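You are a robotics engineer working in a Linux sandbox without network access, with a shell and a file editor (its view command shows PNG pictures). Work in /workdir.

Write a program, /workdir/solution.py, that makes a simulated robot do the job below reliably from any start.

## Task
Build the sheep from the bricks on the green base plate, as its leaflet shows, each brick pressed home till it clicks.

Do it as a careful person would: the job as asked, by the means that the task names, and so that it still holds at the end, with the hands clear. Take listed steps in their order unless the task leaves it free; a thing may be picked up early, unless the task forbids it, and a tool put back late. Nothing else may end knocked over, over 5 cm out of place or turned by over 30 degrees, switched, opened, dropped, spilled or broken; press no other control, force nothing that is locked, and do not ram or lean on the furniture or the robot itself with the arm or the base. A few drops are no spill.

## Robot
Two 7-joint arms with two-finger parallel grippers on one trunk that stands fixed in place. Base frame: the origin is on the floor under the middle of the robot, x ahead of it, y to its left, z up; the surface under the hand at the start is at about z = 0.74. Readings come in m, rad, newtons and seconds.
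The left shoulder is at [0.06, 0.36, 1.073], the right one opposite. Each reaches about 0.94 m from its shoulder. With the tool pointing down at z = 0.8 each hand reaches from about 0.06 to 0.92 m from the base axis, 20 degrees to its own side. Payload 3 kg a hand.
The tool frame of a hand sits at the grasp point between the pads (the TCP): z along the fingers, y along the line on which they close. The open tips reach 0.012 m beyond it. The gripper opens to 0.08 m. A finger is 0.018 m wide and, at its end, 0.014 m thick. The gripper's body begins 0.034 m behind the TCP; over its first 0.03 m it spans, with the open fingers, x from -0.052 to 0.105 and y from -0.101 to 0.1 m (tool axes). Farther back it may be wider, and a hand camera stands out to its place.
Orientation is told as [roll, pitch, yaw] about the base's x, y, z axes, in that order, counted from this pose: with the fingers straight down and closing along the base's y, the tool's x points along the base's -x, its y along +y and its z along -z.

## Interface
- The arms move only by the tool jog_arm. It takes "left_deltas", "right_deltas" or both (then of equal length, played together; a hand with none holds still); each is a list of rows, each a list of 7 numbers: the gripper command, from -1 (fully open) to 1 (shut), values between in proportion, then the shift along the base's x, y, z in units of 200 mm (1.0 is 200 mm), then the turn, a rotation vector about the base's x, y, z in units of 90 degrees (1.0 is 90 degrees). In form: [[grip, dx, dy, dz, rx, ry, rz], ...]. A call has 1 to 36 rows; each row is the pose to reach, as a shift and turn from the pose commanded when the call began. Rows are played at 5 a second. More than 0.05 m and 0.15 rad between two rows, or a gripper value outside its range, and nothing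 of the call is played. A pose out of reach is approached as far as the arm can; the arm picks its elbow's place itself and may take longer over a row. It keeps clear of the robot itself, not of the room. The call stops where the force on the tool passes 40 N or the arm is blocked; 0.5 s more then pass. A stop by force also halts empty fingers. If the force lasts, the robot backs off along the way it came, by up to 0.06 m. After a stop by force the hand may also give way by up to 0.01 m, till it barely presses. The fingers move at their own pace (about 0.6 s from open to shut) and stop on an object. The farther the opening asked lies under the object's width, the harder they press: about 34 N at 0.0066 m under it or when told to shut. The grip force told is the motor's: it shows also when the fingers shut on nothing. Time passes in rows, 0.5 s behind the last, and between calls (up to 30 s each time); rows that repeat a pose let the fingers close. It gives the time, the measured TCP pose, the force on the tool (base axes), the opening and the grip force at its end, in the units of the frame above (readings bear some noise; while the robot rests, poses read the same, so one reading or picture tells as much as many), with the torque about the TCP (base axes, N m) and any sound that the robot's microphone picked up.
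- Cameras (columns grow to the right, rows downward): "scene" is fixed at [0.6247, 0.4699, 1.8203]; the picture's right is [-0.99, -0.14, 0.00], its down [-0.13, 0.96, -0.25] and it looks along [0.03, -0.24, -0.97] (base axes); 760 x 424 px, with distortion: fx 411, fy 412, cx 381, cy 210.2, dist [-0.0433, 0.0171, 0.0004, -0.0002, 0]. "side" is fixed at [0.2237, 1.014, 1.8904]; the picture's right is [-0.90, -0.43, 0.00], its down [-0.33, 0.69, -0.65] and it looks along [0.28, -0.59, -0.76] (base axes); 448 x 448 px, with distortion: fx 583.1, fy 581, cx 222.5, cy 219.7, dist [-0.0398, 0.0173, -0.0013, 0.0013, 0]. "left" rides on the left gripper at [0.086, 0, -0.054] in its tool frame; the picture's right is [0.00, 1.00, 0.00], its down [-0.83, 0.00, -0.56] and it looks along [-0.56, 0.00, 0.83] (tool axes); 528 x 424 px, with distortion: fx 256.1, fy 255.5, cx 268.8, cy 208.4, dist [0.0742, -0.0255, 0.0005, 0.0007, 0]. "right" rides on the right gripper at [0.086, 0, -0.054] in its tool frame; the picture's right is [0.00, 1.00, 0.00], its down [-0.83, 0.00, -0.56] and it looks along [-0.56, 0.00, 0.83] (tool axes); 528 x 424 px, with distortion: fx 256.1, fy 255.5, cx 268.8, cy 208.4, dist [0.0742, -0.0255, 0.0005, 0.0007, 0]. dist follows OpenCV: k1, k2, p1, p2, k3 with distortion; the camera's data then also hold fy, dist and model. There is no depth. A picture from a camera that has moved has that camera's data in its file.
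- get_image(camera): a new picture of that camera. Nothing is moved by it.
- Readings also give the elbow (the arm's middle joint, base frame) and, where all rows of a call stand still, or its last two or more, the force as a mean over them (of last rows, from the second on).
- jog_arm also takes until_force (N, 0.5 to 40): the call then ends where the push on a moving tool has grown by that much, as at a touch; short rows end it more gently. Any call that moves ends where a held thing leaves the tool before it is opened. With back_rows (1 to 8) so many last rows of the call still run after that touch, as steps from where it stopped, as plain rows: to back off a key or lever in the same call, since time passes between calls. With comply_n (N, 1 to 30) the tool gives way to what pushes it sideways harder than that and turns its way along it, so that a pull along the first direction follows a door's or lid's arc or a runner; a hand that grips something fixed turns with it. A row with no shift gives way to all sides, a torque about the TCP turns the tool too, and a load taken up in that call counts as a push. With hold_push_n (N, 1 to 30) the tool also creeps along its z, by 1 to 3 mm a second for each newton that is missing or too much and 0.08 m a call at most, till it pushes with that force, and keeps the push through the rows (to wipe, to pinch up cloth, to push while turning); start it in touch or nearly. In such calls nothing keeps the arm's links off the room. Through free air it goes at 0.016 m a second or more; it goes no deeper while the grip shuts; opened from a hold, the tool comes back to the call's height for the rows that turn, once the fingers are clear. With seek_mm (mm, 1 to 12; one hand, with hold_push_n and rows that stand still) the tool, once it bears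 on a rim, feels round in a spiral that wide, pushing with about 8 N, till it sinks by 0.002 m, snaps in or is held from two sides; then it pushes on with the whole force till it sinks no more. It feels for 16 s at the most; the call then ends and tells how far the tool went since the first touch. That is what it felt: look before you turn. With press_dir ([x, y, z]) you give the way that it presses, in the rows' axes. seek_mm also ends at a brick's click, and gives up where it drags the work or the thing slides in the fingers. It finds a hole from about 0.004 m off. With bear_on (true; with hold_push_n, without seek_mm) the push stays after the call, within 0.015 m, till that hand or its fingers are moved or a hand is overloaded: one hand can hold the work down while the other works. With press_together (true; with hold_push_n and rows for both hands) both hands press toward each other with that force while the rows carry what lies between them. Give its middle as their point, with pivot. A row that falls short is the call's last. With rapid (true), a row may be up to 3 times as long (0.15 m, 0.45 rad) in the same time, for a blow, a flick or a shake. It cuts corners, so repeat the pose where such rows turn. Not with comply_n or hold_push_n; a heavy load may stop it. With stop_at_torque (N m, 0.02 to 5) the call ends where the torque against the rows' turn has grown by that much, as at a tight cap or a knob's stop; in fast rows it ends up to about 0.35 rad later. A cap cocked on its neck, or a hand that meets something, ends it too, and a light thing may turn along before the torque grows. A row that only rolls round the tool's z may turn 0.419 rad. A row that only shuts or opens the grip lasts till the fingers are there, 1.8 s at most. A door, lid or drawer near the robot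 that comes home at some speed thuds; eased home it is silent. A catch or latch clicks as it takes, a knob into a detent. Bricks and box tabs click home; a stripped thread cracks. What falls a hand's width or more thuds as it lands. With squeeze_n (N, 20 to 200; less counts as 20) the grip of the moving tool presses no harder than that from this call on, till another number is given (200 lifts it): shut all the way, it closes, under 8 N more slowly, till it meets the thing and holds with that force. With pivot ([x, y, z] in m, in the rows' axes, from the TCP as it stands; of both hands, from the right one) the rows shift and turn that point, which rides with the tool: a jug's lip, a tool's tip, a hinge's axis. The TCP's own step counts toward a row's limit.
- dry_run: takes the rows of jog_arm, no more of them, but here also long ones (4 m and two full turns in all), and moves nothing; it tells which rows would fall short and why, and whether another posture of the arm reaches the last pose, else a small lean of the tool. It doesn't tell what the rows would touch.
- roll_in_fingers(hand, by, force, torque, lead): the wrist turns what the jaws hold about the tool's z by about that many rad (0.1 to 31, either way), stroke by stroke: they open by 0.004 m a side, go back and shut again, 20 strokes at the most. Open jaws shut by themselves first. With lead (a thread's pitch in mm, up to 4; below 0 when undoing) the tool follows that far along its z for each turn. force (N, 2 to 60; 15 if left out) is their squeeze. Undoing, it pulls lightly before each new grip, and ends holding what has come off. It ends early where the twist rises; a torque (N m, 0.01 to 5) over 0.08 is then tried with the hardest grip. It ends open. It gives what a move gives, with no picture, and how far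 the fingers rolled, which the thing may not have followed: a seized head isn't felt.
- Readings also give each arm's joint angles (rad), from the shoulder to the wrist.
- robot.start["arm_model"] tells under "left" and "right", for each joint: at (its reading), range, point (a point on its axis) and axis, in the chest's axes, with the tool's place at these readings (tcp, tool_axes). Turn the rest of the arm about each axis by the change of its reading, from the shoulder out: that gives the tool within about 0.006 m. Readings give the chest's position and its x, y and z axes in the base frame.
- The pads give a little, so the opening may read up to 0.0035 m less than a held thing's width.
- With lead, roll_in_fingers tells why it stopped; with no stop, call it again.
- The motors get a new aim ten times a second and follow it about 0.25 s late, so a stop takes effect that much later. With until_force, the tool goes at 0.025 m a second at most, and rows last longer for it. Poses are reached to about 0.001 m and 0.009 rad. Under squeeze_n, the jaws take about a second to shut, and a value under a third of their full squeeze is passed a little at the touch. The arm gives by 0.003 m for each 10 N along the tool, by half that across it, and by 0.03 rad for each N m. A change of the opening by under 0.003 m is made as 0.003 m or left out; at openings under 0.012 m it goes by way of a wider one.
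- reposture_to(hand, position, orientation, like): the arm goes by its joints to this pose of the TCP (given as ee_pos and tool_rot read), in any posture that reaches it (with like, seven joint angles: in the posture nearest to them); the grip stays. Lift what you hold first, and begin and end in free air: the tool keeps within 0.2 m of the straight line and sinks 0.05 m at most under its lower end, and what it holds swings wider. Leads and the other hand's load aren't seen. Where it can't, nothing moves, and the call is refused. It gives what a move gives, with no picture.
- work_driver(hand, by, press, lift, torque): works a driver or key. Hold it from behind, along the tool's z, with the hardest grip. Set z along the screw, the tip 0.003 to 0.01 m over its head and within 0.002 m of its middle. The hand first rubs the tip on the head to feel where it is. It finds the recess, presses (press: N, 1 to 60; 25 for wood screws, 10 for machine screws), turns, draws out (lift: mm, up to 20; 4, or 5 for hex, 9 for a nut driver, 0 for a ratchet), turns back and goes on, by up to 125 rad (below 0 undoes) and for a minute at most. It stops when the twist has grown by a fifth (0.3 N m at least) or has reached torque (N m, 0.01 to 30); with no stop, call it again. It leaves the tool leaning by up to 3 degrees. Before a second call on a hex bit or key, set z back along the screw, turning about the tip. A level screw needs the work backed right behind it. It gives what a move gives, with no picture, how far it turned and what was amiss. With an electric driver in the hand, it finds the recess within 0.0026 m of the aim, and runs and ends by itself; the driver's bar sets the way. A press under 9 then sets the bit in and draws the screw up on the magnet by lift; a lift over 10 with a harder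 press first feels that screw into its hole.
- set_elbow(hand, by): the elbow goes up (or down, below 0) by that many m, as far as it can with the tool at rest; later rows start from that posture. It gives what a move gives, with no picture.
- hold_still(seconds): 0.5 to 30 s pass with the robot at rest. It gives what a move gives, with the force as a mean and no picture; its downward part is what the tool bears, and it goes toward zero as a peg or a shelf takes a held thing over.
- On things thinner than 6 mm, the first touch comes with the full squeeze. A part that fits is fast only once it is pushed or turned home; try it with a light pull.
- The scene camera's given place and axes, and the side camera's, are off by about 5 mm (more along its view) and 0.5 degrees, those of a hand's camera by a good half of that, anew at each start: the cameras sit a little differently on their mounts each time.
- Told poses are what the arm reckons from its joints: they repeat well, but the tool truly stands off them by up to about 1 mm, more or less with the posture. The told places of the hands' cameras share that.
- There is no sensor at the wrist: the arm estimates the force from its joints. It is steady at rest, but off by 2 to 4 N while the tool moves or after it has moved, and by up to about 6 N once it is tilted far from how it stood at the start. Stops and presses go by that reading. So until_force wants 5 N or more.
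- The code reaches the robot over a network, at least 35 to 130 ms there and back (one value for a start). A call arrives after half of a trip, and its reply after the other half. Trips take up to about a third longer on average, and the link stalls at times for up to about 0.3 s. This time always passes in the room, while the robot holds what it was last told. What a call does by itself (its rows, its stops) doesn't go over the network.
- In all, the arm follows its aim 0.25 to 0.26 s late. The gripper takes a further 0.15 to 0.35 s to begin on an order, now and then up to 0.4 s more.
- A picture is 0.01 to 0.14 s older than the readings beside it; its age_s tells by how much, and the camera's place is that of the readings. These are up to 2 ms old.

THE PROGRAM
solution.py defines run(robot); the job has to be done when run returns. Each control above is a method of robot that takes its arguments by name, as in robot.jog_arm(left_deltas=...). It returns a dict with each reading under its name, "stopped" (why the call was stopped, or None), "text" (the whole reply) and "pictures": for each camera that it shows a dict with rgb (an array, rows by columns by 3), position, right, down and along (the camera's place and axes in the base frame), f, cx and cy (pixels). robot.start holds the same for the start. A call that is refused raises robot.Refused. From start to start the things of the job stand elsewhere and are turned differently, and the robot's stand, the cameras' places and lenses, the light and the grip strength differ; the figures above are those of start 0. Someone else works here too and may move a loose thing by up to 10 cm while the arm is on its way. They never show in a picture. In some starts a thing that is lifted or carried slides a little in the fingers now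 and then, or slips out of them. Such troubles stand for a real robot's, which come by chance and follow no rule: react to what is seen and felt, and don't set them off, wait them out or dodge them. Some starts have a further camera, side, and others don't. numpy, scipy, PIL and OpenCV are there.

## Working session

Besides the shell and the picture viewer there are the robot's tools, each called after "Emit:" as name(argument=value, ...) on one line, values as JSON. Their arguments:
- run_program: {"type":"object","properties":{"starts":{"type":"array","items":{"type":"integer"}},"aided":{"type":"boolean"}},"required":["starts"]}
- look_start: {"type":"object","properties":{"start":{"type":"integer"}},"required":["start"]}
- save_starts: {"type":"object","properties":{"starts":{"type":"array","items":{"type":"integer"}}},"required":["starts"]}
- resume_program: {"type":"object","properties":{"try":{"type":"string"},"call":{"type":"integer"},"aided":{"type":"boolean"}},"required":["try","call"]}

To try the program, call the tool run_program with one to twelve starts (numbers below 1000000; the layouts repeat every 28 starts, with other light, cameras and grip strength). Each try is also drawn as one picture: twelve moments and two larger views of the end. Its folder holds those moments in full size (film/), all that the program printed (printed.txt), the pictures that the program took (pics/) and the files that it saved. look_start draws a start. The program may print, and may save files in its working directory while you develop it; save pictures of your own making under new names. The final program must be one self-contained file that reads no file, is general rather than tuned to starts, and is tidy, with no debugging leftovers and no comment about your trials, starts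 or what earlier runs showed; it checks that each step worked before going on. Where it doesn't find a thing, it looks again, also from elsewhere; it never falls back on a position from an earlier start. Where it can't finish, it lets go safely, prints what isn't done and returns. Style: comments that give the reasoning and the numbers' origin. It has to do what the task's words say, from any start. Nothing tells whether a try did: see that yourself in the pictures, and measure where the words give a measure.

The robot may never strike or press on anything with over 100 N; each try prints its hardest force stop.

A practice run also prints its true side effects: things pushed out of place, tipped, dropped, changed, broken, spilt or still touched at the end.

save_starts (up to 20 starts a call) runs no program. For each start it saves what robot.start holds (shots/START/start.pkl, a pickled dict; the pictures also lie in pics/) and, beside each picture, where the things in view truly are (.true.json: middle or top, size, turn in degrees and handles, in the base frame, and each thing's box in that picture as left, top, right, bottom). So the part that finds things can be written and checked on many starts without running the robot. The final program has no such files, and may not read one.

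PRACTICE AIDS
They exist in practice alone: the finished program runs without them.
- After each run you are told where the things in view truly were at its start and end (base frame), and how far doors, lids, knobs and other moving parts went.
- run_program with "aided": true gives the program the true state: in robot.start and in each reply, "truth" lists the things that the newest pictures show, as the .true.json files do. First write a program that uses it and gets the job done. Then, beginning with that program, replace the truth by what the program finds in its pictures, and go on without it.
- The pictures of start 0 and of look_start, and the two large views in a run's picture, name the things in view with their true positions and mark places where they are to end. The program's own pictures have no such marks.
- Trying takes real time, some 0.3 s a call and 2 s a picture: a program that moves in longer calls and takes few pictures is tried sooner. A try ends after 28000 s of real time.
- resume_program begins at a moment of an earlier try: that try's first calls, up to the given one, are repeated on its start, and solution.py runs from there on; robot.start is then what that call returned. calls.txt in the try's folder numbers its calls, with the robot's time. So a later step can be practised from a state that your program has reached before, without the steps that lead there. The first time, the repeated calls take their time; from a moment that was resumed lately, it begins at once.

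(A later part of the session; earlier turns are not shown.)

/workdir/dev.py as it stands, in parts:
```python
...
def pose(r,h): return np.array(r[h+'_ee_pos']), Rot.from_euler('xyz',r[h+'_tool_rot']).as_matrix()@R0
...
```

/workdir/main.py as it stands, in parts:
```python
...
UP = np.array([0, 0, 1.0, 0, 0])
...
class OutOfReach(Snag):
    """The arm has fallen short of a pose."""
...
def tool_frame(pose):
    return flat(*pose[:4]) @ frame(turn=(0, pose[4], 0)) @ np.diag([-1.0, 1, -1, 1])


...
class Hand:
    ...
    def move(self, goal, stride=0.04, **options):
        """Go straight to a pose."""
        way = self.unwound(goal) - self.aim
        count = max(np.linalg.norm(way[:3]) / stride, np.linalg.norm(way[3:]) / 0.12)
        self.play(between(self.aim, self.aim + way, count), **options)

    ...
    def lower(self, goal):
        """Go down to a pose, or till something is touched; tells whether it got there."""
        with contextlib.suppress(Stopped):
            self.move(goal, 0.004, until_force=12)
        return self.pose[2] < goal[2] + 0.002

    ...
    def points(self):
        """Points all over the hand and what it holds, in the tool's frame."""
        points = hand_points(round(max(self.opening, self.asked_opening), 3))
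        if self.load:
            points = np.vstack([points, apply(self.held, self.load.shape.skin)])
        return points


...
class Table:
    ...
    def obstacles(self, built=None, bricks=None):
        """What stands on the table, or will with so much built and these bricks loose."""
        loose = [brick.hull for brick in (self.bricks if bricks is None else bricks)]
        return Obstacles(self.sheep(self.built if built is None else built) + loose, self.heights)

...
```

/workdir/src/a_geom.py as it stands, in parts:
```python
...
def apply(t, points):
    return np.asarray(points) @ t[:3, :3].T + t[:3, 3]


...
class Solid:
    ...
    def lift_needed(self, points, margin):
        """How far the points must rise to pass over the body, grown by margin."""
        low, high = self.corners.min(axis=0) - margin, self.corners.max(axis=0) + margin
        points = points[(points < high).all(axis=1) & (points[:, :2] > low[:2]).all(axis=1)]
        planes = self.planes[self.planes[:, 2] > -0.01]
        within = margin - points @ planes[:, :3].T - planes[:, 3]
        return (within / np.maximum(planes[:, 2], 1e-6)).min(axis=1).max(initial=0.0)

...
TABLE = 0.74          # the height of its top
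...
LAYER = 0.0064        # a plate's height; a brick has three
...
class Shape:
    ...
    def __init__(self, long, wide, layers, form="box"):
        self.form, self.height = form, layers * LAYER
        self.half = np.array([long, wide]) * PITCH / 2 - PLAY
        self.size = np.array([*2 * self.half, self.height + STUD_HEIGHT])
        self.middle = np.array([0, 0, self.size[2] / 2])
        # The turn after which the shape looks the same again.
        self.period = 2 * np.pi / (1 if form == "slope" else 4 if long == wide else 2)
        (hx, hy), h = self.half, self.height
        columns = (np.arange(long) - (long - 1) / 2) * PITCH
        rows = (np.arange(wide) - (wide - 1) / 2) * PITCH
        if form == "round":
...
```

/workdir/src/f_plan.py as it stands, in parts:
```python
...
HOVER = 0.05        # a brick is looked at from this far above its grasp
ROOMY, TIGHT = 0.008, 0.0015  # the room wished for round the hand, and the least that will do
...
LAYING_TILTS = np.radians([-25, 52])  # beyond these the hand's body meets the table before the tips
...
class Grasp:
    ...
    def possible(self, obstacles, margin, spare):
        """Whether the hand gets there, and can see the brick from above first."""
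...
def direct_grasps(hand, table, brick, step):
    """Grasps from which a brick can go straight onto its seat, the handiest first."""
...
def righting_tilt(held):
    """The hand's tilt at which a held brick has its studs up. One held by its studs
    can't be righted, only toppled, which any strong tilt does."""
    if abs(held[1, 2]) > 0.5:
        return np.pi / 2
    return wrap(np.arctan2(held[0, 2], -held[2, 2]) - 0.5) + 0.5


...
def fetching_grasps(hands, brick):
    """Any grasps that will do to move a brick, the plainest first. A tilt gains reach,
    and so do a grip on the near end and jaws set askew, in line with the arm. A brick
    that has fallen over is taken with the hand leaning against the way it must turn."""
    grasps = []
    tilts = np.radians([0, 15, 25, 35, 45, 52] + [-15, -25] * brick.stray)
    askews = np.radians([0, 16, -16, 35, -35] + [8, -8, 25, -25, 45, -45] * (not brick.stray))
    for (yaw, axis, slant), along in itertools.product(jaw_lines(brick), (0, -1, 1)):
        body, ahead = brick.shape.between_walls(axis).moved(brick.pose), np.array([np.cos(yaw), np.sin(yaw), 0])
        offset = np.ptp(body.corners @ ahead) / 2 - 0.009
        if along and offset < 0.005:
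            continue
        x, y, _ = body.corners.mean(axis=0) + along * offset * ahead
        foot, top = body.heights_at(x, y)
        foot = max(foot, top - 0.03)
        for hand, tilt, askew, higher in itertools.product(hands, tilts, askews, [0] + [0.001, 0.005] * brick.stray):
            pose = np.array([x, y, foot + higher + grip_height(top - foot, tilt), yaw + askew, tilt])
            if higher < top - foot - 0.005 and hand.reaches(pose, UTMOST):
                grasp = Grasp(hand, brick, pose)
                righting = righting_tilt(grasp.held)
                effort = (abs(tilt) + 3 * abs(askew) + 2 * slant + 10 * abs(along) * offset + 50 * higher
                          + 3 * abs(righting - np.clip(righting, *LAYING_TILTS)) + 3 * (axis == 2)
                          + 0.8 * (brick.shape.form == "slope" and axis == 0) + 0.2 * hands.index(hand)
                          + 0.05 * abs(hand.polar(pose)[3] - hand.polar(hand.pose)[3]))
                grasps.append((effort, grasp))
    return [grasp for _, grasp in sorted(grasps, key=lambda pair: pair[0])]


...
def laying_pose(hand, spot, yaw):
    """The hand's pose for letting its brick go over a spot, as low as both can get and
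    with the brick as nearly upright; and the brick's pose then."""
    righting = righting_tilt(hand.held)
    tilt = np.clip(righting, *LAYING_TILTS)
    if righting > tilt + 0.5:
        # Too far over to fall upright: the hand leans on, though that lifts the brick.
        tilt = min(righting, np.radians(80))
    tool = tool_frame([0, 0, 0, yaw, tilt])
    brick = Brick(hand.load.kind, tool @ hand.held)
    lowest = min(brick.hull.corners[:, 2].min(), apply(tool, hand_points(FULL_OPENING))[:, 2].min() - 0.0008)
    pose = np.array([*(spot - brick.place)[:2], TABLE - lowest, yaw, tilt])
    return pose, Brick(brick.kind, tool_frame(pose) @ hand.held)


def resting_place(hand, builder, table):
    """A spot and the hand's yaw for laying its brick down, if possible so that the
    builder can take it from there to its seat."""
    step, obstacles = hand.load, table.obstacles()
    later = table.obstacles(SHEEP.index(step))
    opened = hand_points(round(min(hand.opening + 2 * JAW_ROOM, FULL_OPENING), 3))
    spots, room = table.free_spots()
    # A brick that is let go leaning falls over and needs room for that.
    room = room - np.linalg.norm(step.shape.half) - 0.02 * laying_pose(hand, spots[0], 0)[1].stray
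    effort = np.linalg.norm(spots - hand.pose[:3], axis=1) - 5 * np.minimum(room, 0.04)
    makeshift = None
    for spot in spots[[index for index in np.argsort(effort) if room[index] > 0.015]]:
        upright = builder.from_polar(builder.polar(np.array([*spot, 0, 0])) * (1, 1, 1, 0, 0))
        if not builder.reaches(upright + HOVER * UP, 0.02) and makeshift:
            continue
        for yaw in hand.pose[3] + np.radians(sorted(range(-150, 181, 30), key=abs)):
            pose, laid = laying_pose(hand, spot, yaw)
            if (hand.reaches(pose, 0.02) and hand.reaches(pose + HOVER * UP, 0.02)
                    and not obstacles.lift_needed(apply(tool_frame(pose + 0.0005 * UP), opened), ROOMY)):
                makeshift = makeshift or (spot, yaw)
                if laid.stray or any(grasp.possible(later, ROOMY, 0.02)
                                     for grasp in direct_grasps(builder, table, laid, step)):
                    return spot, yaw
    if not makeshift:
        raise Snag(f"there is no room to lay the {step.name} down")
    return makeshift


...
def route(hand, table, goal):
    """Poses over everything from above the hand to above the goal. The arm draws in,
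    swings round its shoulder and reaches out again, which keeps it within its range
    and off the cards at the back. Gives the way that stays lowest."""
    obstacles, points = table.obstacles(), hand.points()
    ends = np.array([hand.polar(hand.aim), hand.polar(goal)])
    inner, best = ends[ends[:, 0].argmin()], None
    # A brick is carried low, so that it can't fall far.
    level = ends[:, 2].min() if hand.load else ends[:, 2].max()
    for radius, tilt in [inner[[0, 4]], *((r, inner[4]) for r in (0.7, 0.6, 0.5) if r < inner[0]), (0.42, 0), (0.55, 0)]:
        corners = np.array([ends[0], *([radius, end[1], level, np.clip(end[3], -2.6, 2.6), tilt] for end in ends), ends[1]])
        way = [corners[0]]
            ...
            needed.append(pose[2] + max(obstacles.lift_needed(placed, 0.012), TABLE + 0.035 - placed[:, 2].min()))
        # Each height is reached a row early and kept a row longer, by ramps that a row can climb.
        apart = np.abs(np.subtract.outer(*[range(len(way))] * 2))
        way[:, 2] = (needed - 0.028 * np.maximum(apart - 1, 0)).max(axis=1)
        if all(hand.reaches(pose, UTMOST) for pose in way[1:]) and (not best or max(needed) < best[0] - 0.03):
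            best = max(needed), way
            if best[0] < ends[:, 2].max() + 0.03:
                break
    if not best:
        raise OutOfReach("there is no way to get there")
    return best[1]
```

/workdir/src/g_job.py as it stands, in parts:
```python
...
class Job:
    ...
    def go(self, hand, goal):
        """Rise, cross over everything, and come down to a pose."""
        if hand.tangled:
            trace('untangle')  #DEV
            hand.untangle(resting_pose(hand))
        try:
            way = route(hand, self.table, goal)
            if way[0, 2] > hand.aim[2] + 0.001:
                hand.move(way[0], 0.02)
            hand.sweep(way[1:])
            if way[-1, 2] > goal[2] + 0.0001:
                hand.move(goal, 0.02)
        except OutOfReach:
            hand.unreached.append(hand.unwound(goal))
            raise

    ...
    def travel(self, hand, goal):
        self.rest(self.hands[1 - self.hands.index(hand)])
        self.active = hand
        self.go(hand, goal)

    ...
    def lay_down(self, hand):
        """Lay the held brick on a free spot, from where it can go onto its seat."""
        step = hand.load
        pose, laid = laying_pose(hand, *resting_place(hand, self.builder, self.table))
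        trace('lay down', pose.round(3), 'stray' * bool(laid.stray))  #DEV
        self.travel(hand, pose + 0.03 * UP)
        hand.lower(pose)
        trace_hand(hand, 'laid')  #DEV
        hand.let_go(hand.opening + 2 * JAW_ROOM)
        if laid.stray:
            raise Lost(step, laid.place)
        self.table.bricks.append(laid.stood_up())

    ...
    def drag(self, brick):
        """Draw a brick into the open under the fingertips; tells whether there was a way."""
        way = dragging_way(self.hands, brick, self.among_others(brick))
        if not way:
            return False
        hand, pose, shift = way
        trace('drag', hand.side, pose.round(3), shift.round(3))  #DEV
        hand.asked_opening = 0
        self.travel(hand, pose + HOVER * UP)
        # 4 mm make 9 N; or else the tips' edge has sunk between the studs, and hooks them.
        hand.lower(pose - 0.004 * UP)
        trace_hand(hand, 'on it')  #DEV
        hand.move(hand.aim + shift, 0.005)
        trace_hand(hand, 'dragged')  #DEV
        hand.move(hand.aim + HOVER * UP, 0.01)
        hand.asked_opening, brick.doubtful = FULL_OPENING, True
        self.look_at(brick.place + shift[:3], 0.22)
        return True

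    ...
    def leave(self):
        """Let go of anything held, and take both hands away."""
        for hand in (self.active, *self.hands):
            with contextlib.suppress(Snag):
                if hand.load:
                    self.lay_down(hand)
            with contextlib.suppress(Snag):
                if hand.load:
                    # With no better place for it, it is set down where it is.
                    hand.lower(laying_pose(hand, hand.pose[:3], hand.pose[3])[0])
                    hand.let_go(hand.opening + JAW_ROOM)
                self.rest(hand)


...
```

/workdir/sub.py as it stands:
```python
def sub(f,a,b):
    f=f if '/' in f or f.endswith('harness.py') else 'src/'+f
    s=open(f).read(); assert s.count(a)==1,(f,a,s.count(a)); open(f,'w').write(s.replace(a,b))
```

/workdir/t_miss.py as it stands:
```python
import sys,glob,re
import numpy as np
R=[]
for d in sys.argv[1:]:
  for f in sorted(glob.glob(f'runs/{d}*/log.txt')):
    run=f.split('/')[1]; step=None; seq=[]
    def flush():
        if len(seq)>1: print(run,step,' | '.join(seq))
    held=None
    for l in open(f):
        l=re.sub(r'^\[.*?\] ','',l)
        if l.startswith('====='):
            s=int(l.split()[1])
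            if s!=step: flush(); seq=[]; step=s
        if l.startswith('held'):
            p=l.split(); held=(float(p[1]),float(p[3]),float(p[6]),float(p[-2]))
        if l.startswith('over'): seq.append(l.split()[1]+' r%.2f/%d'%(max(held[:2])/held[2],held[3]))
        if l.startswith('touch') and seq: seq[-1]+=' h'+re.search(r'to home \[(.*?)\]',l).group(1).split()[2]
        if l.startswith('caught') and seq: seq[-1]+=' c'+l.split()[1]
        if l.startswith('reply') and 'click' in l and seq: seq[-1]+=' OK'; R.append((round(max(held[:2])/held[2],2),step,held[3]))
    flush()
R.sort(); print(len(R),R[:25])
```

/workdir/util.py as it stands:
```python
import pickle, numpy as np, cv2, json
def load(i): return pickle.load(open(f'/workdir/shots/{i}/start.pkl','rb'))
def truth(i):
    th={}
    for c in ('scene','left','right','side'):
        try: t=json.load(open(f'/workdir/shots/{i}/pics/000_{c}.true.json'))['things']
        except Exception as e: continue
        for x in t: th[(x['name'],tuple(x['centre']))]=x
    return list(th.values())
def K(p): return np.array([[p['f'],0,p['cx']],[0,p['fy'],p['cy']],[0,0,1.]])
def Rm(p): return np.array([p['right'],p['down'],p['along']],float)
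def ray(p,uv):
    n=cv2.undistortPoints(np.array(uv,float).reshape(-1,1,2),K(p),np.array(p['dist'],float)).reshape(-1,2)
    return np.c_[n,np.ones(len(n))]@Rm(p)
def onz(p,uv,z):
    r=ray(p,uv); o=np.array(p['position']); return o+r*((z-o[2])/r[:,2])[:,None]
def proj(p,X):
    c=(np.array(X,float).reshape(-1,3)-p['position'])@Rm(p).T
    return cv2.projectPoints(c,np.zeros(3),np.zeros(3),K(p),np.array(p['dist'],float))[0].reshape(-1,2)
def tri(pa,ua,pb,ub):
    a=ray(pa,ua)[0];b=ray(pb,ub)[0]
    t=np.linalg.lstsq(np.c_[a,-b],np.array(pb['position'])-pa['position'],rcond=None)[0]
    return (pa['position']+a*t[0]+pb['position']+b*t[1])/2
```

Emit:
run_program(starts=[41,45,46,48], aided=true)

```text
start 41: the program ran to its end; ended at 1068 s after 570 calls; force stops 0; side effects: none; picture: runs/027_start41/film.png
truly, at the start (base frame, m): green base plate middle [0.614, 0.33, 0.745], turned -2.0 degrees; black two-by-two brick middle [0.622, 0.57, 0.752], turned -91.0 degrees; black two-by-two brick middle [0.58, 0.241, 0.752], turned 108.0 degrees; white two-by-six building plate middle [0.58, 0.102, 0.745], turned -98.0 degrees; white two-by-four brick middle [0.371, 0.597, 0.752], turned 25.0 degrees; white two-by-four brick middle [0.782, 0.531, 0.752], turned 31.0 degrees; white two-by-four brick middle [0.632, -0.07, 0.752], turned 161.0 degrees; white two-by-two sloped brick middle [0.587, 0.645, 0.752], turned -72.0 degrees; white two-by-two brick middle [0.691, 0.181, 0.752], turned 70.0 degrees; white two-by-four building plate middle [0.567, 0.5, 0.745], turned 22.0 degrees; red two-by-two building plate middle [0.661, 0.121, 0.745], turned 97.0 degrees; black two-by-three brick middle [0.411, 0.148, 0.752], turned -158.0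 degrees; black one-by-four building plate middle [0.417, 0.479, 0.745], turned 138.0 degrees; black two-by-two sloped brick middle [0.676, 0.043, 0.752], turned 32.0 degrees; white one-by-two brick middle [0.677, 0.416, 0.752], turned 69.0 degrees; yellow round brick middle [0.435, 0.246, 0.752], turned 12.0 degrees
truly, at the end (base frame, m): green base plate middle [0.613, 0.33, 0.745], turned -2.0 degrees; black two-by-two brick middle [0.645, 0.329, 0.758], turned -92.0 degrees; black two-by-two brick middle [0.581, 0.331, 0.758], turned 178.0 degrees; white two-by-six building plate middle [0.613, 0.33, 0.771], turned -2.0 degrees; white two-by-four brick middle [0.371, 0.597, 0.752], turned 25.0 degrees; white two-by-four brick middle [0.314, 0.055, 0.756], turned -127.0 degrees; white two-by-four brick middle [0.632, -0.07, 0.752], turned 161.0 degrees; white two-by-two sloped brick middle [0.587, 0.645, 0.752], turned -72.0 degrees; white two-by-two brick middle [0.691, 0.181, 0.752], turned 70.0 degrees; white two-by-four building plate middle [0.567, 0.5, 0.745], turned 22.0 degrees; red two-by-two building plate middle [0.661, 0.121, 0.745], turned 97.0 degrees; black two-by-three brick middle [0.411, 0.148, 0.752], turned -158.0 degrees; black one-by-four building plate middle [0.417, 0.479, 0.745], turned 138.0 degrees; black two-by-two sloped brick middle [0.676, 0.043, 0.752], turned 32.0 degrees; white one-by-two brick middle [0.679, 0.439, 0.752], turned 39.0 degrees; yellow round brick middle [0.435, 0.246, 0.752], turned 12.0 degrees

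start 45: the program ran to its end; ended at 1437 s after 782 calls; force stops 0; side effects: none; picture: runs/027_start45/film.png
truly, at the start (base frame, m): green base plate middle [0.517, 0.158, 0.745], turned 177.0 degrees; black two-by-two brick middle [0.609, 0.56, 0.752], turned 20.0 degrees; black two-by-two brick middle [0.831, -0.041, 0.752], turned 111.0 degrees; white two-by-six building plate middle [0.805, 0.069, 0.745], turned -168.0 degrees; white two-by-four brick middle [0.551, 0.391, 0.752], turned -176.0 degrees; white two-by-four brick middle [0.652, 0.481, 0.752], turned -108.0 degrees; white two-by-four brick middle [0.537, 0.035, 0.752], turned -153.0 degrees; white two-by-two sloped brick middle [0.673, 0.332, 0.752], turned 15.0 degrees; white two-by-two brick middle [0.352, 0.044, 0.752], turned -179.0 degrees; white two-by-four building plate middle [0.45, 0.309, 0.745], turned -147.0 degrees; red two-by-two building plate middle [0.646, 0.127, 0.745], turned -78.0 degrees; black two-by-three brick middle [0.708, 0.276, 0.752], turned -162.0 degrees; black one-by-four building plate middle [0.67, 0.569, 0.745], turned -61.0 degrees; black two-by-two sloped brick middle [0.626, -0.098, 0.752], turned -22.0 degrees; white one-by-two brick middle [0.727, 0.447, 0.752], turned -53.0 degrees; yellow round brick middle [0.655, 0.004, 0.752], turned 172.0 degrees
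truly, at the end (base frame, m): green base plate middle [0.494, 0.161, 0.745], turned 177.0 degrees; black two-by-two brick middle [0.526, 0.159, 0.758], turned -3.0 degrees; black two-by-two brick middle [0.462, 0.162, 0.758], turned 177.0 degrees; white two-by-six building plate middle [0.494, 0.161, 0.771], turned 177.0 degrees; white two-by-four brick middle [0.551, 0.391, 0.752], turned -176.0 degrees; white two-by-four brick middle [0.652, 0.481, 0.752], turned -108.0 degrees; white two-by-four brick middle [0.74, 0.1, 0.752], turned 132.0 degrees; white two-by-two sloped brick middle [0.673, 0.332, 0.752], turned 15.0 degrees; white two-by-two brick middle [0.352, 0.044, 0.752], turned -179.0 degrees; white two-by-four building plate middle [0.441, 0.04, 0.745], turned 124.0 degrees; red two-by-two building plate middle [0.647, 0.125, 0.745], turned -76.0 degrees; black two-by-three brick middle [0.4, 0.281, 0.752], turned 157.0 degrees; black one-by-four building plate middle [0.653, 0.605, 0.745], turned -52.0 degrees; black two-by-two sloped brick middle [0.738, -0.192, 0.752], turned 133.0 degrees; white one-by-two brick middle [0.517, 0.274, 0.752], turned -28.0 degrees; yellow round brick middle [0.655, 0.004, 0.752], turned 172.0 degrees

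start 46: the program ran to its end; ended at 996 s after 548 calls; force stops 0; side effects: none; picture: runs/027_start46/film.png
truly, at the start (base frame, m): green base plate middle [0.58, 0.29, 0.745], turned -81.0 degrees; black two-by-two brick middle [0.428, 0.638, 0.752], turned 140.0 degrees; black two-by-two brick middle [0.666, 0.427, 0.752], turned -39.0 degrees; white two-by-six building plate middle [0.408, 0.048, 0.745], turned 71.0 degrees; white two-by-four brick middle [0.65, 0.61, 0.752], turned -108.0 degrees; white two-by-four brick middle [0.457, 0.412, 0.752], turned 160.0 degrees; white two-by-four brick middle [0.633, 0.114, 0.752], turned -27.0 degrees; white two-by-two sloped brick middle [0.683, 0.247, 0.752], turned -144.0 degrees; white two-by-two brick middle [0.635, -0.113, 0.752], turned -173.0 degrees; white two-by-four building plate middle [0.756, 0.301, 0.745], turned -11.0 degrees; red two-by-two building plate middle [0.786, 0.034, 0.745], turned 5.0 degrees; black two-by-three brick middle [0.408, 0.278, 0.752], turned 108.0 degrees; black one-by-four building plate middle [0.507, 0.575, 0.745], turned -163.0 degrees; black two-by-two sloped brick middle [0.72, 0.107, 0.752], turned 125.0 degrees; white one-by-two brick middle [0.752, 0.494, 0.752], turned -50.0 degrees; yellow round brick middle [0.51, 0.032, 0.752], turned -66.0 degrees
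truly, at the end (base frame, m): green base plate middle [0.58, 0.29, 0.745], turned -81.0 degrees; black two-by-two brick middle [0.371, 0.519, 0.752], turned 68.0 degrees; black two-by-two brick middle [0.575, 0.322, 0.758], turned -81.0 degrees; white two-by-six building plate middle [0.408, 0.048, 0.745], turned 71.0 degrees; white two-by-four brick middle [0.65, 0.61, 0.752], turned -108.0 degrees; white two-by-four brick middle [0.341, -0.116, 0.752], turned 171.0 degrees; white two-by-four brick middle [0.62, 0.14, 0.752], turned 138.0 degrees; white two-by-two sloped brick middle [0.683, 0.247, 0.752], turned -144.0 degrees; white two-by-two brick middle [0.681, 0.36, 0.752], turned -125.0 degrees; white two-by-four building plate middle [0.301, -0.2, 0.745], turned 37.0 degrees; red two-by-two building plate middle [0.755, -0.133, 0.745], turned 90.0 degrees; black two-by-three brick middle [0.46, 0.26, 0.752], turned 19.0 degrees; black one-by-four building plate middle [0.507, 0.575, 0.745], turned -163.0 degrees; black two-by-two sloped brick middle [0.74, 0.119, 0.752], turned 155.0 degrees; white one-by-two brick middle [0.752, 0.494, 0.752], turned -50.0 degrees; yellow round brick middle [0.51, 0.032, 0.752], turned -66.0 degrees

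start 48: the program ran to its end; ended at 386 s after 211 calls; force stops 1, the hardest at 40 N; side effects: none; picture: runs/027_start48/film.png
truly, at the start (base frame, m): green base plate middle [0.564, 0.218, 0.745], turned -12.0 degrees; black two-by-two brick middle [0.693, 0.255, 0.752], turned 81.0 degrees; black two-by-two brick middle [0.716, -0.07, 0.752], turned 94.0 degrees; white two-by-six building plate middle [0.624, 0.046, 0.745], turned 111.0 degrees; white two-by-four brick middle [0.789, 0.329, 0.752], turned 159.0 degrees; white two-by-four brick middle [0.631, 0.489, 0.752], turned 10.0 degrees; white two-by-four brick middle [0.799, 0.134, 0.752], turned -96.0 degrees; white two-by-two sloped brick middle [0.652, 0.425, 0.752], turned -119.0 degrees; white two-by-two brick middle [0.709, 0.038, 0.752], turned 161.0 degrees; white two-by-four building plate middle [0.465, 0.585, 0.745], turned 3.0 degrees; red two-by-two building plate middle [0.779, 0.221, 0.745], turned 159.0 degrees; black two-by-three brick middle [0.577, 0.336, 0.752], turned 83.0 degrees; black one-by-four building plate middle [0.873, 0.53, 0.745], turned -62.0 degrees; black two-by-two sloped brick middle [0.809, -0.134, 0.752], turned -20.0 degrees; white one-by-two brick middle [0.721, 0.338, 0.752], turned -91.0 degrees; yellow round brick middle [0.461, -0.025, 0.752], turned 97.0 degrees
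truly, at the end (base frame, m): green base plate middle [0.564, 0.218, 0.745], turned -12.0 degrees; black two-by-two brick middle [0.595, 0.211, 0.758], turned 78.0 degrees; black two-by-two brick middle [0.533, 0.224, 0.758], turned 78.0 degrees; white two-by-six building plate middle [0.564, 0.218, 0.771], turned 168.0 degrees; white two-by-four brick middle [0.789, 0.329, 0.752], turned 159.0 degrees; white two-by-four brick middle [0.631, 0.489, 0.752], turned 10.0 degrees; white two-by-four brick middle [0.781, 0.121, 0.752], turned -96.0 degrees; white two-by-two sloped brick middle [0.652, 0.425, 0.752], turned -119.0 degrees; white two-by-two brick middle [0.489, 0.309, 0.752], turned -48.0 degrees; white two-by-four building plate middle [0.465, 0.585, 0.745], turned 3.0 degrees; red two-by-two building plate middle [0.779, 0.221, 0.745], turned 159.0 degrees; black two-by-three brick middle [0.577, 0.336, 0.752], turned 83.0 degrees; black one-by-four building plate middle [0.873, 0.53, 0.745], turned -62.0 degrees; black two-by-two sloped brick middle [0.809, -0.134, 0.752], turned -20.0 degrees; white one-by-two brick middle [0.721, 0.338, 0.752], turned -91.0 degrees; yellow round brick middle [0.461, -0.025, 0.752], turned 97.0 degrees
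```

```bash
cd /workdir; cat > t_drops.py <<'E'
import sys,glob,re
for f in sorted(glob.glob(f'runs/{sys.argv[1]}*/log.txt')):
    print('\n==',f.split('/')[1],end='')
    for l in open(f):
        m=re.match(r'\[(\d+) v(\d+)\] (.*)',l)
        if not m: print(l.rstrip()); continue
        c,v,t=m.groups()
        if t.startswith('##### drop'): print(f'\n@{c} v{v}',t[11:],end=': ')
        elif t.startswith('#####'): print(t[6:],end='')
        elif t.startswith('found'): print('found',re.search(r'tilt.*',t).group(0) if 'TRUE' in t else '?',f'v{v}',end='; ')
        elif t.startswith('SNAG') and 'begin' not in t: print('!'+re.sub(r'the |white |black ','',t[5:])[:60],end='; ')
        elif t.startswith('pick stray'): print('pick',re.search(r'\[(.*?)\]',t).group(1).split()[4],end='; ')
        elif t.startswith('lay down'): print('lay',re.search(r'\[(.*?)\]',t).group(1).split()[4],'s'*('stray' in t),end='; ')
        elif t.startswith('fallen'): print('F',t.split()[1],end=' ')
        elif t.startswith(('untangle','drag ','tamp')): print(t[:10],end='; ')
        elif t.startswith('reply') and 'thud' not in t and 'click' not in t: print('R:'+t[6:70],end='; ')
print()
E
python t_drops.py 027 | cut -c1-900
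```

```text
== 027_start41lay 0.002 ; 
@135 v29 0 white 2x4 brick sheep built 3: F 0.72 found tilt 180 mine 180 v37; pick -0.262; lay 1.396 s; !2x4 brick has gone astray; F 0.77 found tilt 180 mine 180 v44; pick -0.436; lay 1.396 s; !2x4 brick has gone astray; F 0.68 found tilt 180 mine 179 v51; pick -0.436; lay 1.396 s; !2x4 brick has gone astray; F 0.71 found tilt 180 mine 180 v58; pick -0.436; lay 1.396 s; !2x4 brick has gone astray; F 0.75 found tilt 180 mine 179 v65; pick -0.436; lay 1.396 s; !2x4 brick has gone astray; F 0.74 found tilt 180 mine 179 v72; pick -0.436; lay 1.396 s; !2x4 brick has gone astray; F 0.74 found tilt 180 mine 180 v79; pick -0.436; lay 1.396 s; !2x4 brick has gone astray; F 0.78 found tilt 180 mine 180 v86; pick -0.436; lay 1.396 s; !2x4 brick has gone astray; F 0.73 found tilt 180 mine 180 v93; pick -0.436; lay 1.396 s; !2x4 brick has gone astray; F 0.7 found tilt 180 mine 180 v100; pick -0.436;
== 027_start45!2x2 brick isn't where it was; !2x2 brick has gone astray; F 0.56 found tilt 0 mine 0 v31; tamp True ; lay 0.262 ; lay 0.002 ; 
@202 v42 0 white 2x4 brick sheep built 3: F 0.06 F 0.65 found tilt 0 mine 0 v55; pick 0.; lay 0.003 ; OK
@265 v55 1 black slope table built 3: untangle; F 0.64 found tilt 0 mine 0 v63; OK
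@313 v63 2 white 2x4 brick sheep built 3: F 0.73 found tilt 158 mine 159 v71; pick -0.436; lay 1.396 s; !2x4 brick has gone astray; F 0.61 found tilt 90 mine 90 v78; pick -0.436; lay 0.908 s; !2x4 brick has gone astray; F 0.65 found tilt 0 mine 0 v85; OK
@422 v85 3 white 1x2 brick brick built 3: F 0.61 found tilt 0 mine 1 v93; OK
@467 v93 4 white 2x4 plate sheep built 3: R:stopped in row 7 (left hand): the held thing left the tool; the ; !2x4 plate has gone astray; F 0.65 found tilt 0 mine 0 v101; F 0.63 found tilt 32 mine 32 v109; pick 0.; !2x4 plate has gone astray; F 0.59 found tilt 14 mine 13 v115; pick 0.; lay -0.237 ; OK
@578 v115 5 black 1x4 plate table built 3: F 0.59 found tilt 128 mine 127 v123; pick 0.611; lay -0.436 s; !1x4 plate has gone astray; F 0.5 found tilt 180 mine 169 v130; pick -0.436; lay 1.396 s; !1x4 plate has gone astray; F 0.65 found tilt 0 mine 0 v137; OK
@690 v137 6 black 2x3 brick sheep built 3: F 0.53 found tilt 0 mine 0 v145; pick 0.; lay -0.007 ; OK
@731 v145 7 white 2x4 brick brick built 3: F 0.64 found tilt 0 mine 0 v153; pick 0.; lay 0.005 ; OK
== 027_start46lay 0. ; 
@90 v24 0 white 2x4 brick sheep built 1: F 0.83 found tilt 15 mine 15 v32; pick 0.; lay 0.268 ; OK
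@133 v32 1 red 2x2 plate table built 1: F 0.82 found tilt 0 mine 0 v40; OK
@173 v40 2 white 2x2 brick sheep built 1: F 0.82 found tilt 0 mine 0 v48; pick 0.; lay 0. ; OK
@222 v48 3 white 2x4 brick brick built 1: F 0.88 found tilt 180 mine 179 v55; pick -0.436; lay 1.396 s; !2x4 brick has gone astray; F 0.86 found tilt 180 mine 180 v62; pick -0.436; lay 1.396 s; !2x4 brick has gone astray; F 0.79 found tilt 90 mine 90 v69; pick -0.436; lay 0.908 s; !2x4 brick has gone astray; F 0.83 found tilt 0 mine 0 v76; OK
@367 v76 4 white 2x4 brick sheep built 1: F 0.8 found tilt 0 mine 0 v84; pick 0.; lay -0.006 ; OK
@411 v84 5 black 2x2 brick table built 1: F 0.72 found tilt 0 mine 0 v92; OK
@446 v92 6 black 2x3 brick sheep built 1: F 0.66 found tilt 0 mine 0 v100; pick 0.; lay -0.002 ; OK
@497 v100 7 white 2x4 plate brick built 1: F 0.77 found tilt 0 mine 0 v108; pick 0.262; lay 0.255 ; OK
== 027_start48lay 0. ; 
@132 v30 0 white 2x2 brick sheep built 3: F 0.59 found tilt 90 mine 91 v38; pick 0.908; lay -0.436 s; R:stopped in row 17 (left hand): the held thing left the tool; the; !2x2 brick has gone astray; F 0.66 found tilt 180 mine 179 v45; pick -0.436; lay 1.396 s; !there is no way to get there; lay 1.396 s; !there is no way to get there; lay 1.396 s; !there is no way to get there; lay 1.396 s; !there is no way to get there; lay 1.396 s; !there is no way to get there; lay 1.396 s; !there is no way to get there; lay 1.396 s; !there is no way to get there; lay 1.396 s; !there is no way to get there; lay 1.396 s; !there is no way to get there; lay 1.396 s; !there is no way to get there; FAILED there is no way to get therelay 1.396 s; R:stopped in row 14 (left hand): the force on the tool passed its ; R:stopped in row 2 (left hand): the arm was blocked (forearm on so; 
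```

```bash
cd /workdir && cat > e1.py <<'E'
from sub import sub
sub('f_plan.py','''    if righting > tilt + 0.5:
        # Too far over to fall upright: the hand leans on, though that lifts the brick.
        tilt = min(righting, np.radians(80))''','''    if righting > tilt + 0.5 and hand.load.shape.thin:
        # A brick is righted by way of its side, but a plate won't stand on that. So the
        # hand leans on till the plate will fall the right way, though it must drop it then.
        tilt = min(righting, np.radians(80))''')
sub('a_geom.py','''        self.form, self.height = form, layers * LAYER
''','''        self.form, self.height, self.thin = form, layers * LAYER, layers == 1
''')
sub('f_plan.py','''                righting = righting_tilt(grasp.held)
                effort = (abs(tilt) + 3 * abs(askew) + 2 * slant + 10 * abs(along) * offset + 50 * higher
                          + 3 * abs(righting - np.clip(righting, *LAYING_TILTS)) + 3 * (axis == 2)''','''                righting = righting_tilt(grasp.held)
                left_over = abs(righting - np.clip(righting, *LAYING_TILTS))
                # A brick is best rolled onto its long side, and a plate tipped over its end.
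                if left_over > 1 and axis == (0 if brick.shape.thin else 1):
                    left_over += 0.3
                effort = (abs(tilt) + 3 * abs(askew) + 2 * slant + 10 * abs(along) * offset + 50 * higher
                          + 3 * left_over + 3 * (axis == 2)''')
sub('f_plan.py','''                    and not obstacles.lift_needed(apply(tool_frame(pose + 0.0005 * UP), opened), ROOMY)):
                makeshift = makeshift or (spot, yaw)
                if laid.stray or any(grasp.possible(later, ROOMY, 0.02)
                                     for grasp in direct_grasps(builder, table, laid, step)):
                    return spot, yaw''','''                    and not obstacles.lift_needed(apply(tool_frame(pose + 0.0005 * UP), opened), ROOMY)):
                good = laid.stray or any(grasp.possible(later, ROOMY, 0.02)
                                         for grasp in direct_grasps(builder, table, laid, step))
                if (good or not makeshift) and route(hand, table, pose + HOVER * UP) is not None:
                    makeshift = spot, yaw
                    if good:
                        return spot, yaw''')
sub('f_plan.py','''    if not best:
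        raise OutOfReach("there is no way to get there")
    return best[1]''','''    return best and best[1]''')
sub('f_plan.py','''Gives the way that stays lowest."""''','''Gives the way that stays lowest, or None."""''')
sub('g_job.py','''            way = route(hand, self.table, goal)
''','''            way = route(hand, self.table, goal)
            if way is None:
                raise OutOfReach(f"the {hand.side} arm has no way to get there")
''')
sub('g_job.py','''        self.travel(hand, pose + 0.03 * UP)
        hand.lower(pose)''','''        self.travel(hand, pose + HOVER * UP)
        hand.move(pose + 0.02 * UP, 0.015)
        hand.lower(pose)''')
sub('g_job.py','''                    hand.lower(laying_pose(hand, hand.pose[:3], hand.pose[3])[0])''','''                    hand.lower(hand.pose - (apply(hand.tool, hand.points())[:, 2].min() - TABLE) * UP)''')
E
python e1.py && ./build.sh && grep -n "route(" src/*.py t_*.py | cut -c1-160; cat t_right.py; grep -n "leave" -A12 runs/027_start48/log.txt | tail -5; tail -8 runs/027_start48/log.txt | cut -c1-250
```

```text
src/f_plan.py:210:                if (good or not makeshift) and route(hand, table, pose + HOVER * UP) is not None:
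src/f_plan.py:233:def route(hand, table, goal):
src/g_job.py:69:            way = route(hand, self.table, goal)
t_plan.py:18:            w=route(h,t,goal)
t_right.py:26:            try: pose,laid=laying_pose(h,*resting_place(h,job.builder,t)); route(h,t,pose+0.03*UP); s+=f' {np.degrees(g.pose[4]):.0f}>{np.degrees(
# plan the righting of strays in all resting poses
from t_plan import *
def rest_on(shape,R,x,y):
    p=np.eye(4); p[:3,:3]=R; c=apply(p,shape.hull.corners); p[:3,3]=(x,y,TABLE-c[:,2].min()); return p
def stable(shape):
    out=[]; com=np.array([0,0,shape.height/2]); H=ConvexHull(shape.hull.corners); seen=[]
    P=shape.hull.planes
    for pl in P:
        q=com-pl[:3]*(com@pl[:3]+pl[3])
        on=shape.hull.corners[np.abs(shape.hull.corners@pl[:3]+pl[3])<1e-5]
        if shape.hull.depth(q[None])[0]>-1e-5 and np.ptp(on,axis=0).max()>0.01 and np.sort(np.linalg.svd(on-on.mean(0))[1])[1]>0.004:
            key=(round(pl[2],1),round(pl[0],1) if shape.form=='slope' else round(abs(pl[0]),1) if shape.form=='box' else 0)
            if key not in seen: seen.append(key); out.append(pl[:3])
    return out
if __name__=='__main__':
  job=setup(12); t=job.table; t.bricks=[]; t.built=5; rng=np.random.default_rng(0)
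  for kind in [k for k in KINDS if k not in (('black','2x2 brick'),('black','slope'))]:
    sh=SHAPES[kind[1]]; step=next(s for s in SHEEP if s.kind==kind); s=''
    for n in stable(sh):
        if n[2]<-0.99: continue
        R=Rotation.align_vectors([(0,0,-1)],[n])[0].as_matrix(); s+=f' |{np.degrees(np.arccos(np.clip(R[2,2],-1,1))):.0f}{"xy"[int(abs(n[1])>0.5)]}:'
        for x,y,yaw in ((0.45,0.55,0.3),(0.7,0.55,1.5),(0.75,0.1,-2),(0.42,0.12,2.5)):
            b=Brick(kind,rest_on(sh,flat(0,0,0,yaw)[:3,:3]@R,x,y),0); t.bricks=[b]; g=job.fetching_grasp(b,step)
            if not g: s+=' NO'; continue
            h=g.hand; put(h,g.pose); h.load,h.held,h.opening,h.asked_opening=step,g.held,g.width,0; t.bricks=[]
            try: pose,laid=laying_pose(h,*resting_place(h,job.builder,t)); route(h,t,pose+0.03*UP); s+=f' {np.degrees(g.pose[4]):.0f}>{np.degrees(pose[4]):.0f}={np.degrees(np.arccos(np.clip(laid.pose[2,2],-1,1))):.0f}'
            except Snag as e: s+=' '+str(e)[9:16]
            h.load=None; put(h,resting_pose(h))
    print(kind[1],s,flush=True)
[209 v45] SNAG there is no way to get there
[209 v45] lay down [ 0.437  0.353  0.783 -4.508  1.396] stray
[209 v45] SNAG there is no way to get there
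[209 v45] ##### FAILED there is no way to get there
[209 v45] lay down [ 0.437  0.353  0.783 -4.508  1.396] stray
[210 v45] reply stopped in row 14 (left hand): the force on the tool passed its limit at 40 N (the readings are from after the stop); the commanded pose is now the measured one None
[211 v45] reply stopped in row 2 (left hand): the arm was blocked (forearm on something outside); the commanded pose is now the measured one None
[211 v45] END 3 real 511 cpu 51
```

```bash
cd /workdir && sed -n 10,26p t_plan.py; sed -i 's/w=route(h,t,goal)$/w=route(h,t,goal)\n            if w is None: raise OutOfReach("no way")/' t_plan.py; sed -i 's/route(h,t,pose+0.03\*UP); //' t_right.py; (time python t_right.py) 2>&1 | cut -c1-330
```

```text
        else: t.bricks.append(Brick(k,p,0.2))
    t.heights[:]=TABLE; t.heights[MAP_SPOTS[...,0]<0.27]+=0.04
    return job
def put(h,pose): h.pose=h.aim=h.unwound(pose); h.tool=tool_frame(pose)
def sim(job,first=0):
    t=job.table; out=[]; hi=[0]
    def go(h,goal):
        try:
            w=route(h,t,goal)
            if h.load: hi.append(w[:,2].max()-TABLE)
        except Snag: out.append(f'NOROUTE {h.side} {h.pose.round(2)} {goal.round(2)}')
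        put(h,goal)
    def grab(g,step):
        h=g.hand; h.opening=h.asked_opening=0.08; go(h,g.pose+HOVER*UP); put(h,g.pose); t.bricks.remove(g.brick); h.load,h.held=step,g.held; h.opening=g.width; h.asked_opening=0; return h
    def move(b,step,why):
        g=job.fetching_grasp(b,step)
        if not g: out.append(f'NOFETCH {step.name} {b.place[:2]}'); return False
1x4 plate  |90x: -25>52=13 -25>52=13 -25>52=13 -25>52=13 |90y: -15>52=23 -25>52=13 -25>52=13 -25>52=13 |130y: 52>-25=53 -25>80=25 -25>80=25 -25>80=25 |180x: -25>80=75 -25>80=75 -25>80=75 -25>80=75
2x3 brick  |90x: -15>52=23 -25>52=13 -25>52=13 -25>52=13 |90y: -15>52=23 -25>52=13 -25>52=13 -25>52=13 |130y: -15>52=63 -25>52=53 -25>52=53 -25>52=53 |180x: -25>52=103 -25>52=103 -25>52=103 -25>52=103
2x2 plate  |90x: -15>52=23 -25>52=13 -25>52=13 -25>52=13 |90y: -15>52=23 -25>52=13 -25>52=13 -25>52=13 |180x: -25>80=75 -25>80=75 -25>80=75 -25>80=75
1x2 brick  |90x: -15>52=23 -25>52=13 -25>52=13 -25>52=13 |130x: -25>52=53 -25>52=53 -25>52=53 -25>52=53 |90y: -15>52=23 -25>52=13 -25>52=13 -25>52=13 |180x: -25>52=103 -25>52=103 -25>52=103 -25>52=103
2x2 brick  |90x: -15>52=23 -25>52=13 -25>52=13 -25>52=13 |130x: -25>52=53 -25>52=53 -25>52=53 -25>52=53 |90y: -15>52=23 -25>52=13 -25>52=13 -25>52=13 |130y: -15>52=63 -25>52=53 -25>52=53 -25>52=53 |180x: -25>52=103 -25>52=103 -25>52=103 -25>52=103
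2x4 brick  |90x: -25>52=13 -25>52=13 -25>52=13 -25>52=13 |90y: -15>52=23 -25>52=13 -25>52=13 -25>52=13 |130y: -15>52=63 -25>52=53 -25>52=53 -25>52=53 |180x: -25>52=103 -25>52=103 -25>52=103 -25>52=103
2x4 plate  |90x: -25>52=13 -25>52=13 -25>52=13 -25>52=13 |90y: -15>52=23 -25>52=13 -25>52=13 -25>52=13 |180x: -25>80=75 -25>80=75 -25>80=75 -25>80=75
2x6 plate  |90x: -25>52=13 -25>52=13 -25>52=13 -25>52=13 |90y: 0>80=90 0>80=90 0>80=90 0>80=90 |180x: -25>80=75 -25>80=75 -25>80=75 -25>80=75
slope  |90x: -15>52=23 -25>52=13 -25>52=13 -25>52=13 |130x: -25>52=53 -25>52=53 -25>52=53 -25>52=53 |90y: -15>52=23 -25>52=13 -25>52=13 -25>52=13 |140x: -25>52=63 -25>52=63 -25>52=63 -15>52=73
round brick  |90x: -15>52=23 -25>52=13 -25>52=13 -25>52=13 |129x: -25>52=53 -25>52=52 -25>52=52 -25>52=52 |180x: -25>52=103 -25>52=103 -25>52=103 -25>52=103

real	1m4.256s
user	1m4.453s
sys	0m0.064s
```

```bash
cd /workdir && sed -i 's/^SEED=0; BUILTS=.*/SEED=1; BUILTS=[2,4,6,9,12]; DROPS=8; MODES=["sheep","sheep","table","sheep"]/' exp4.py && cat main.py exp4.py > solution.py
```

```text
(no output)
```

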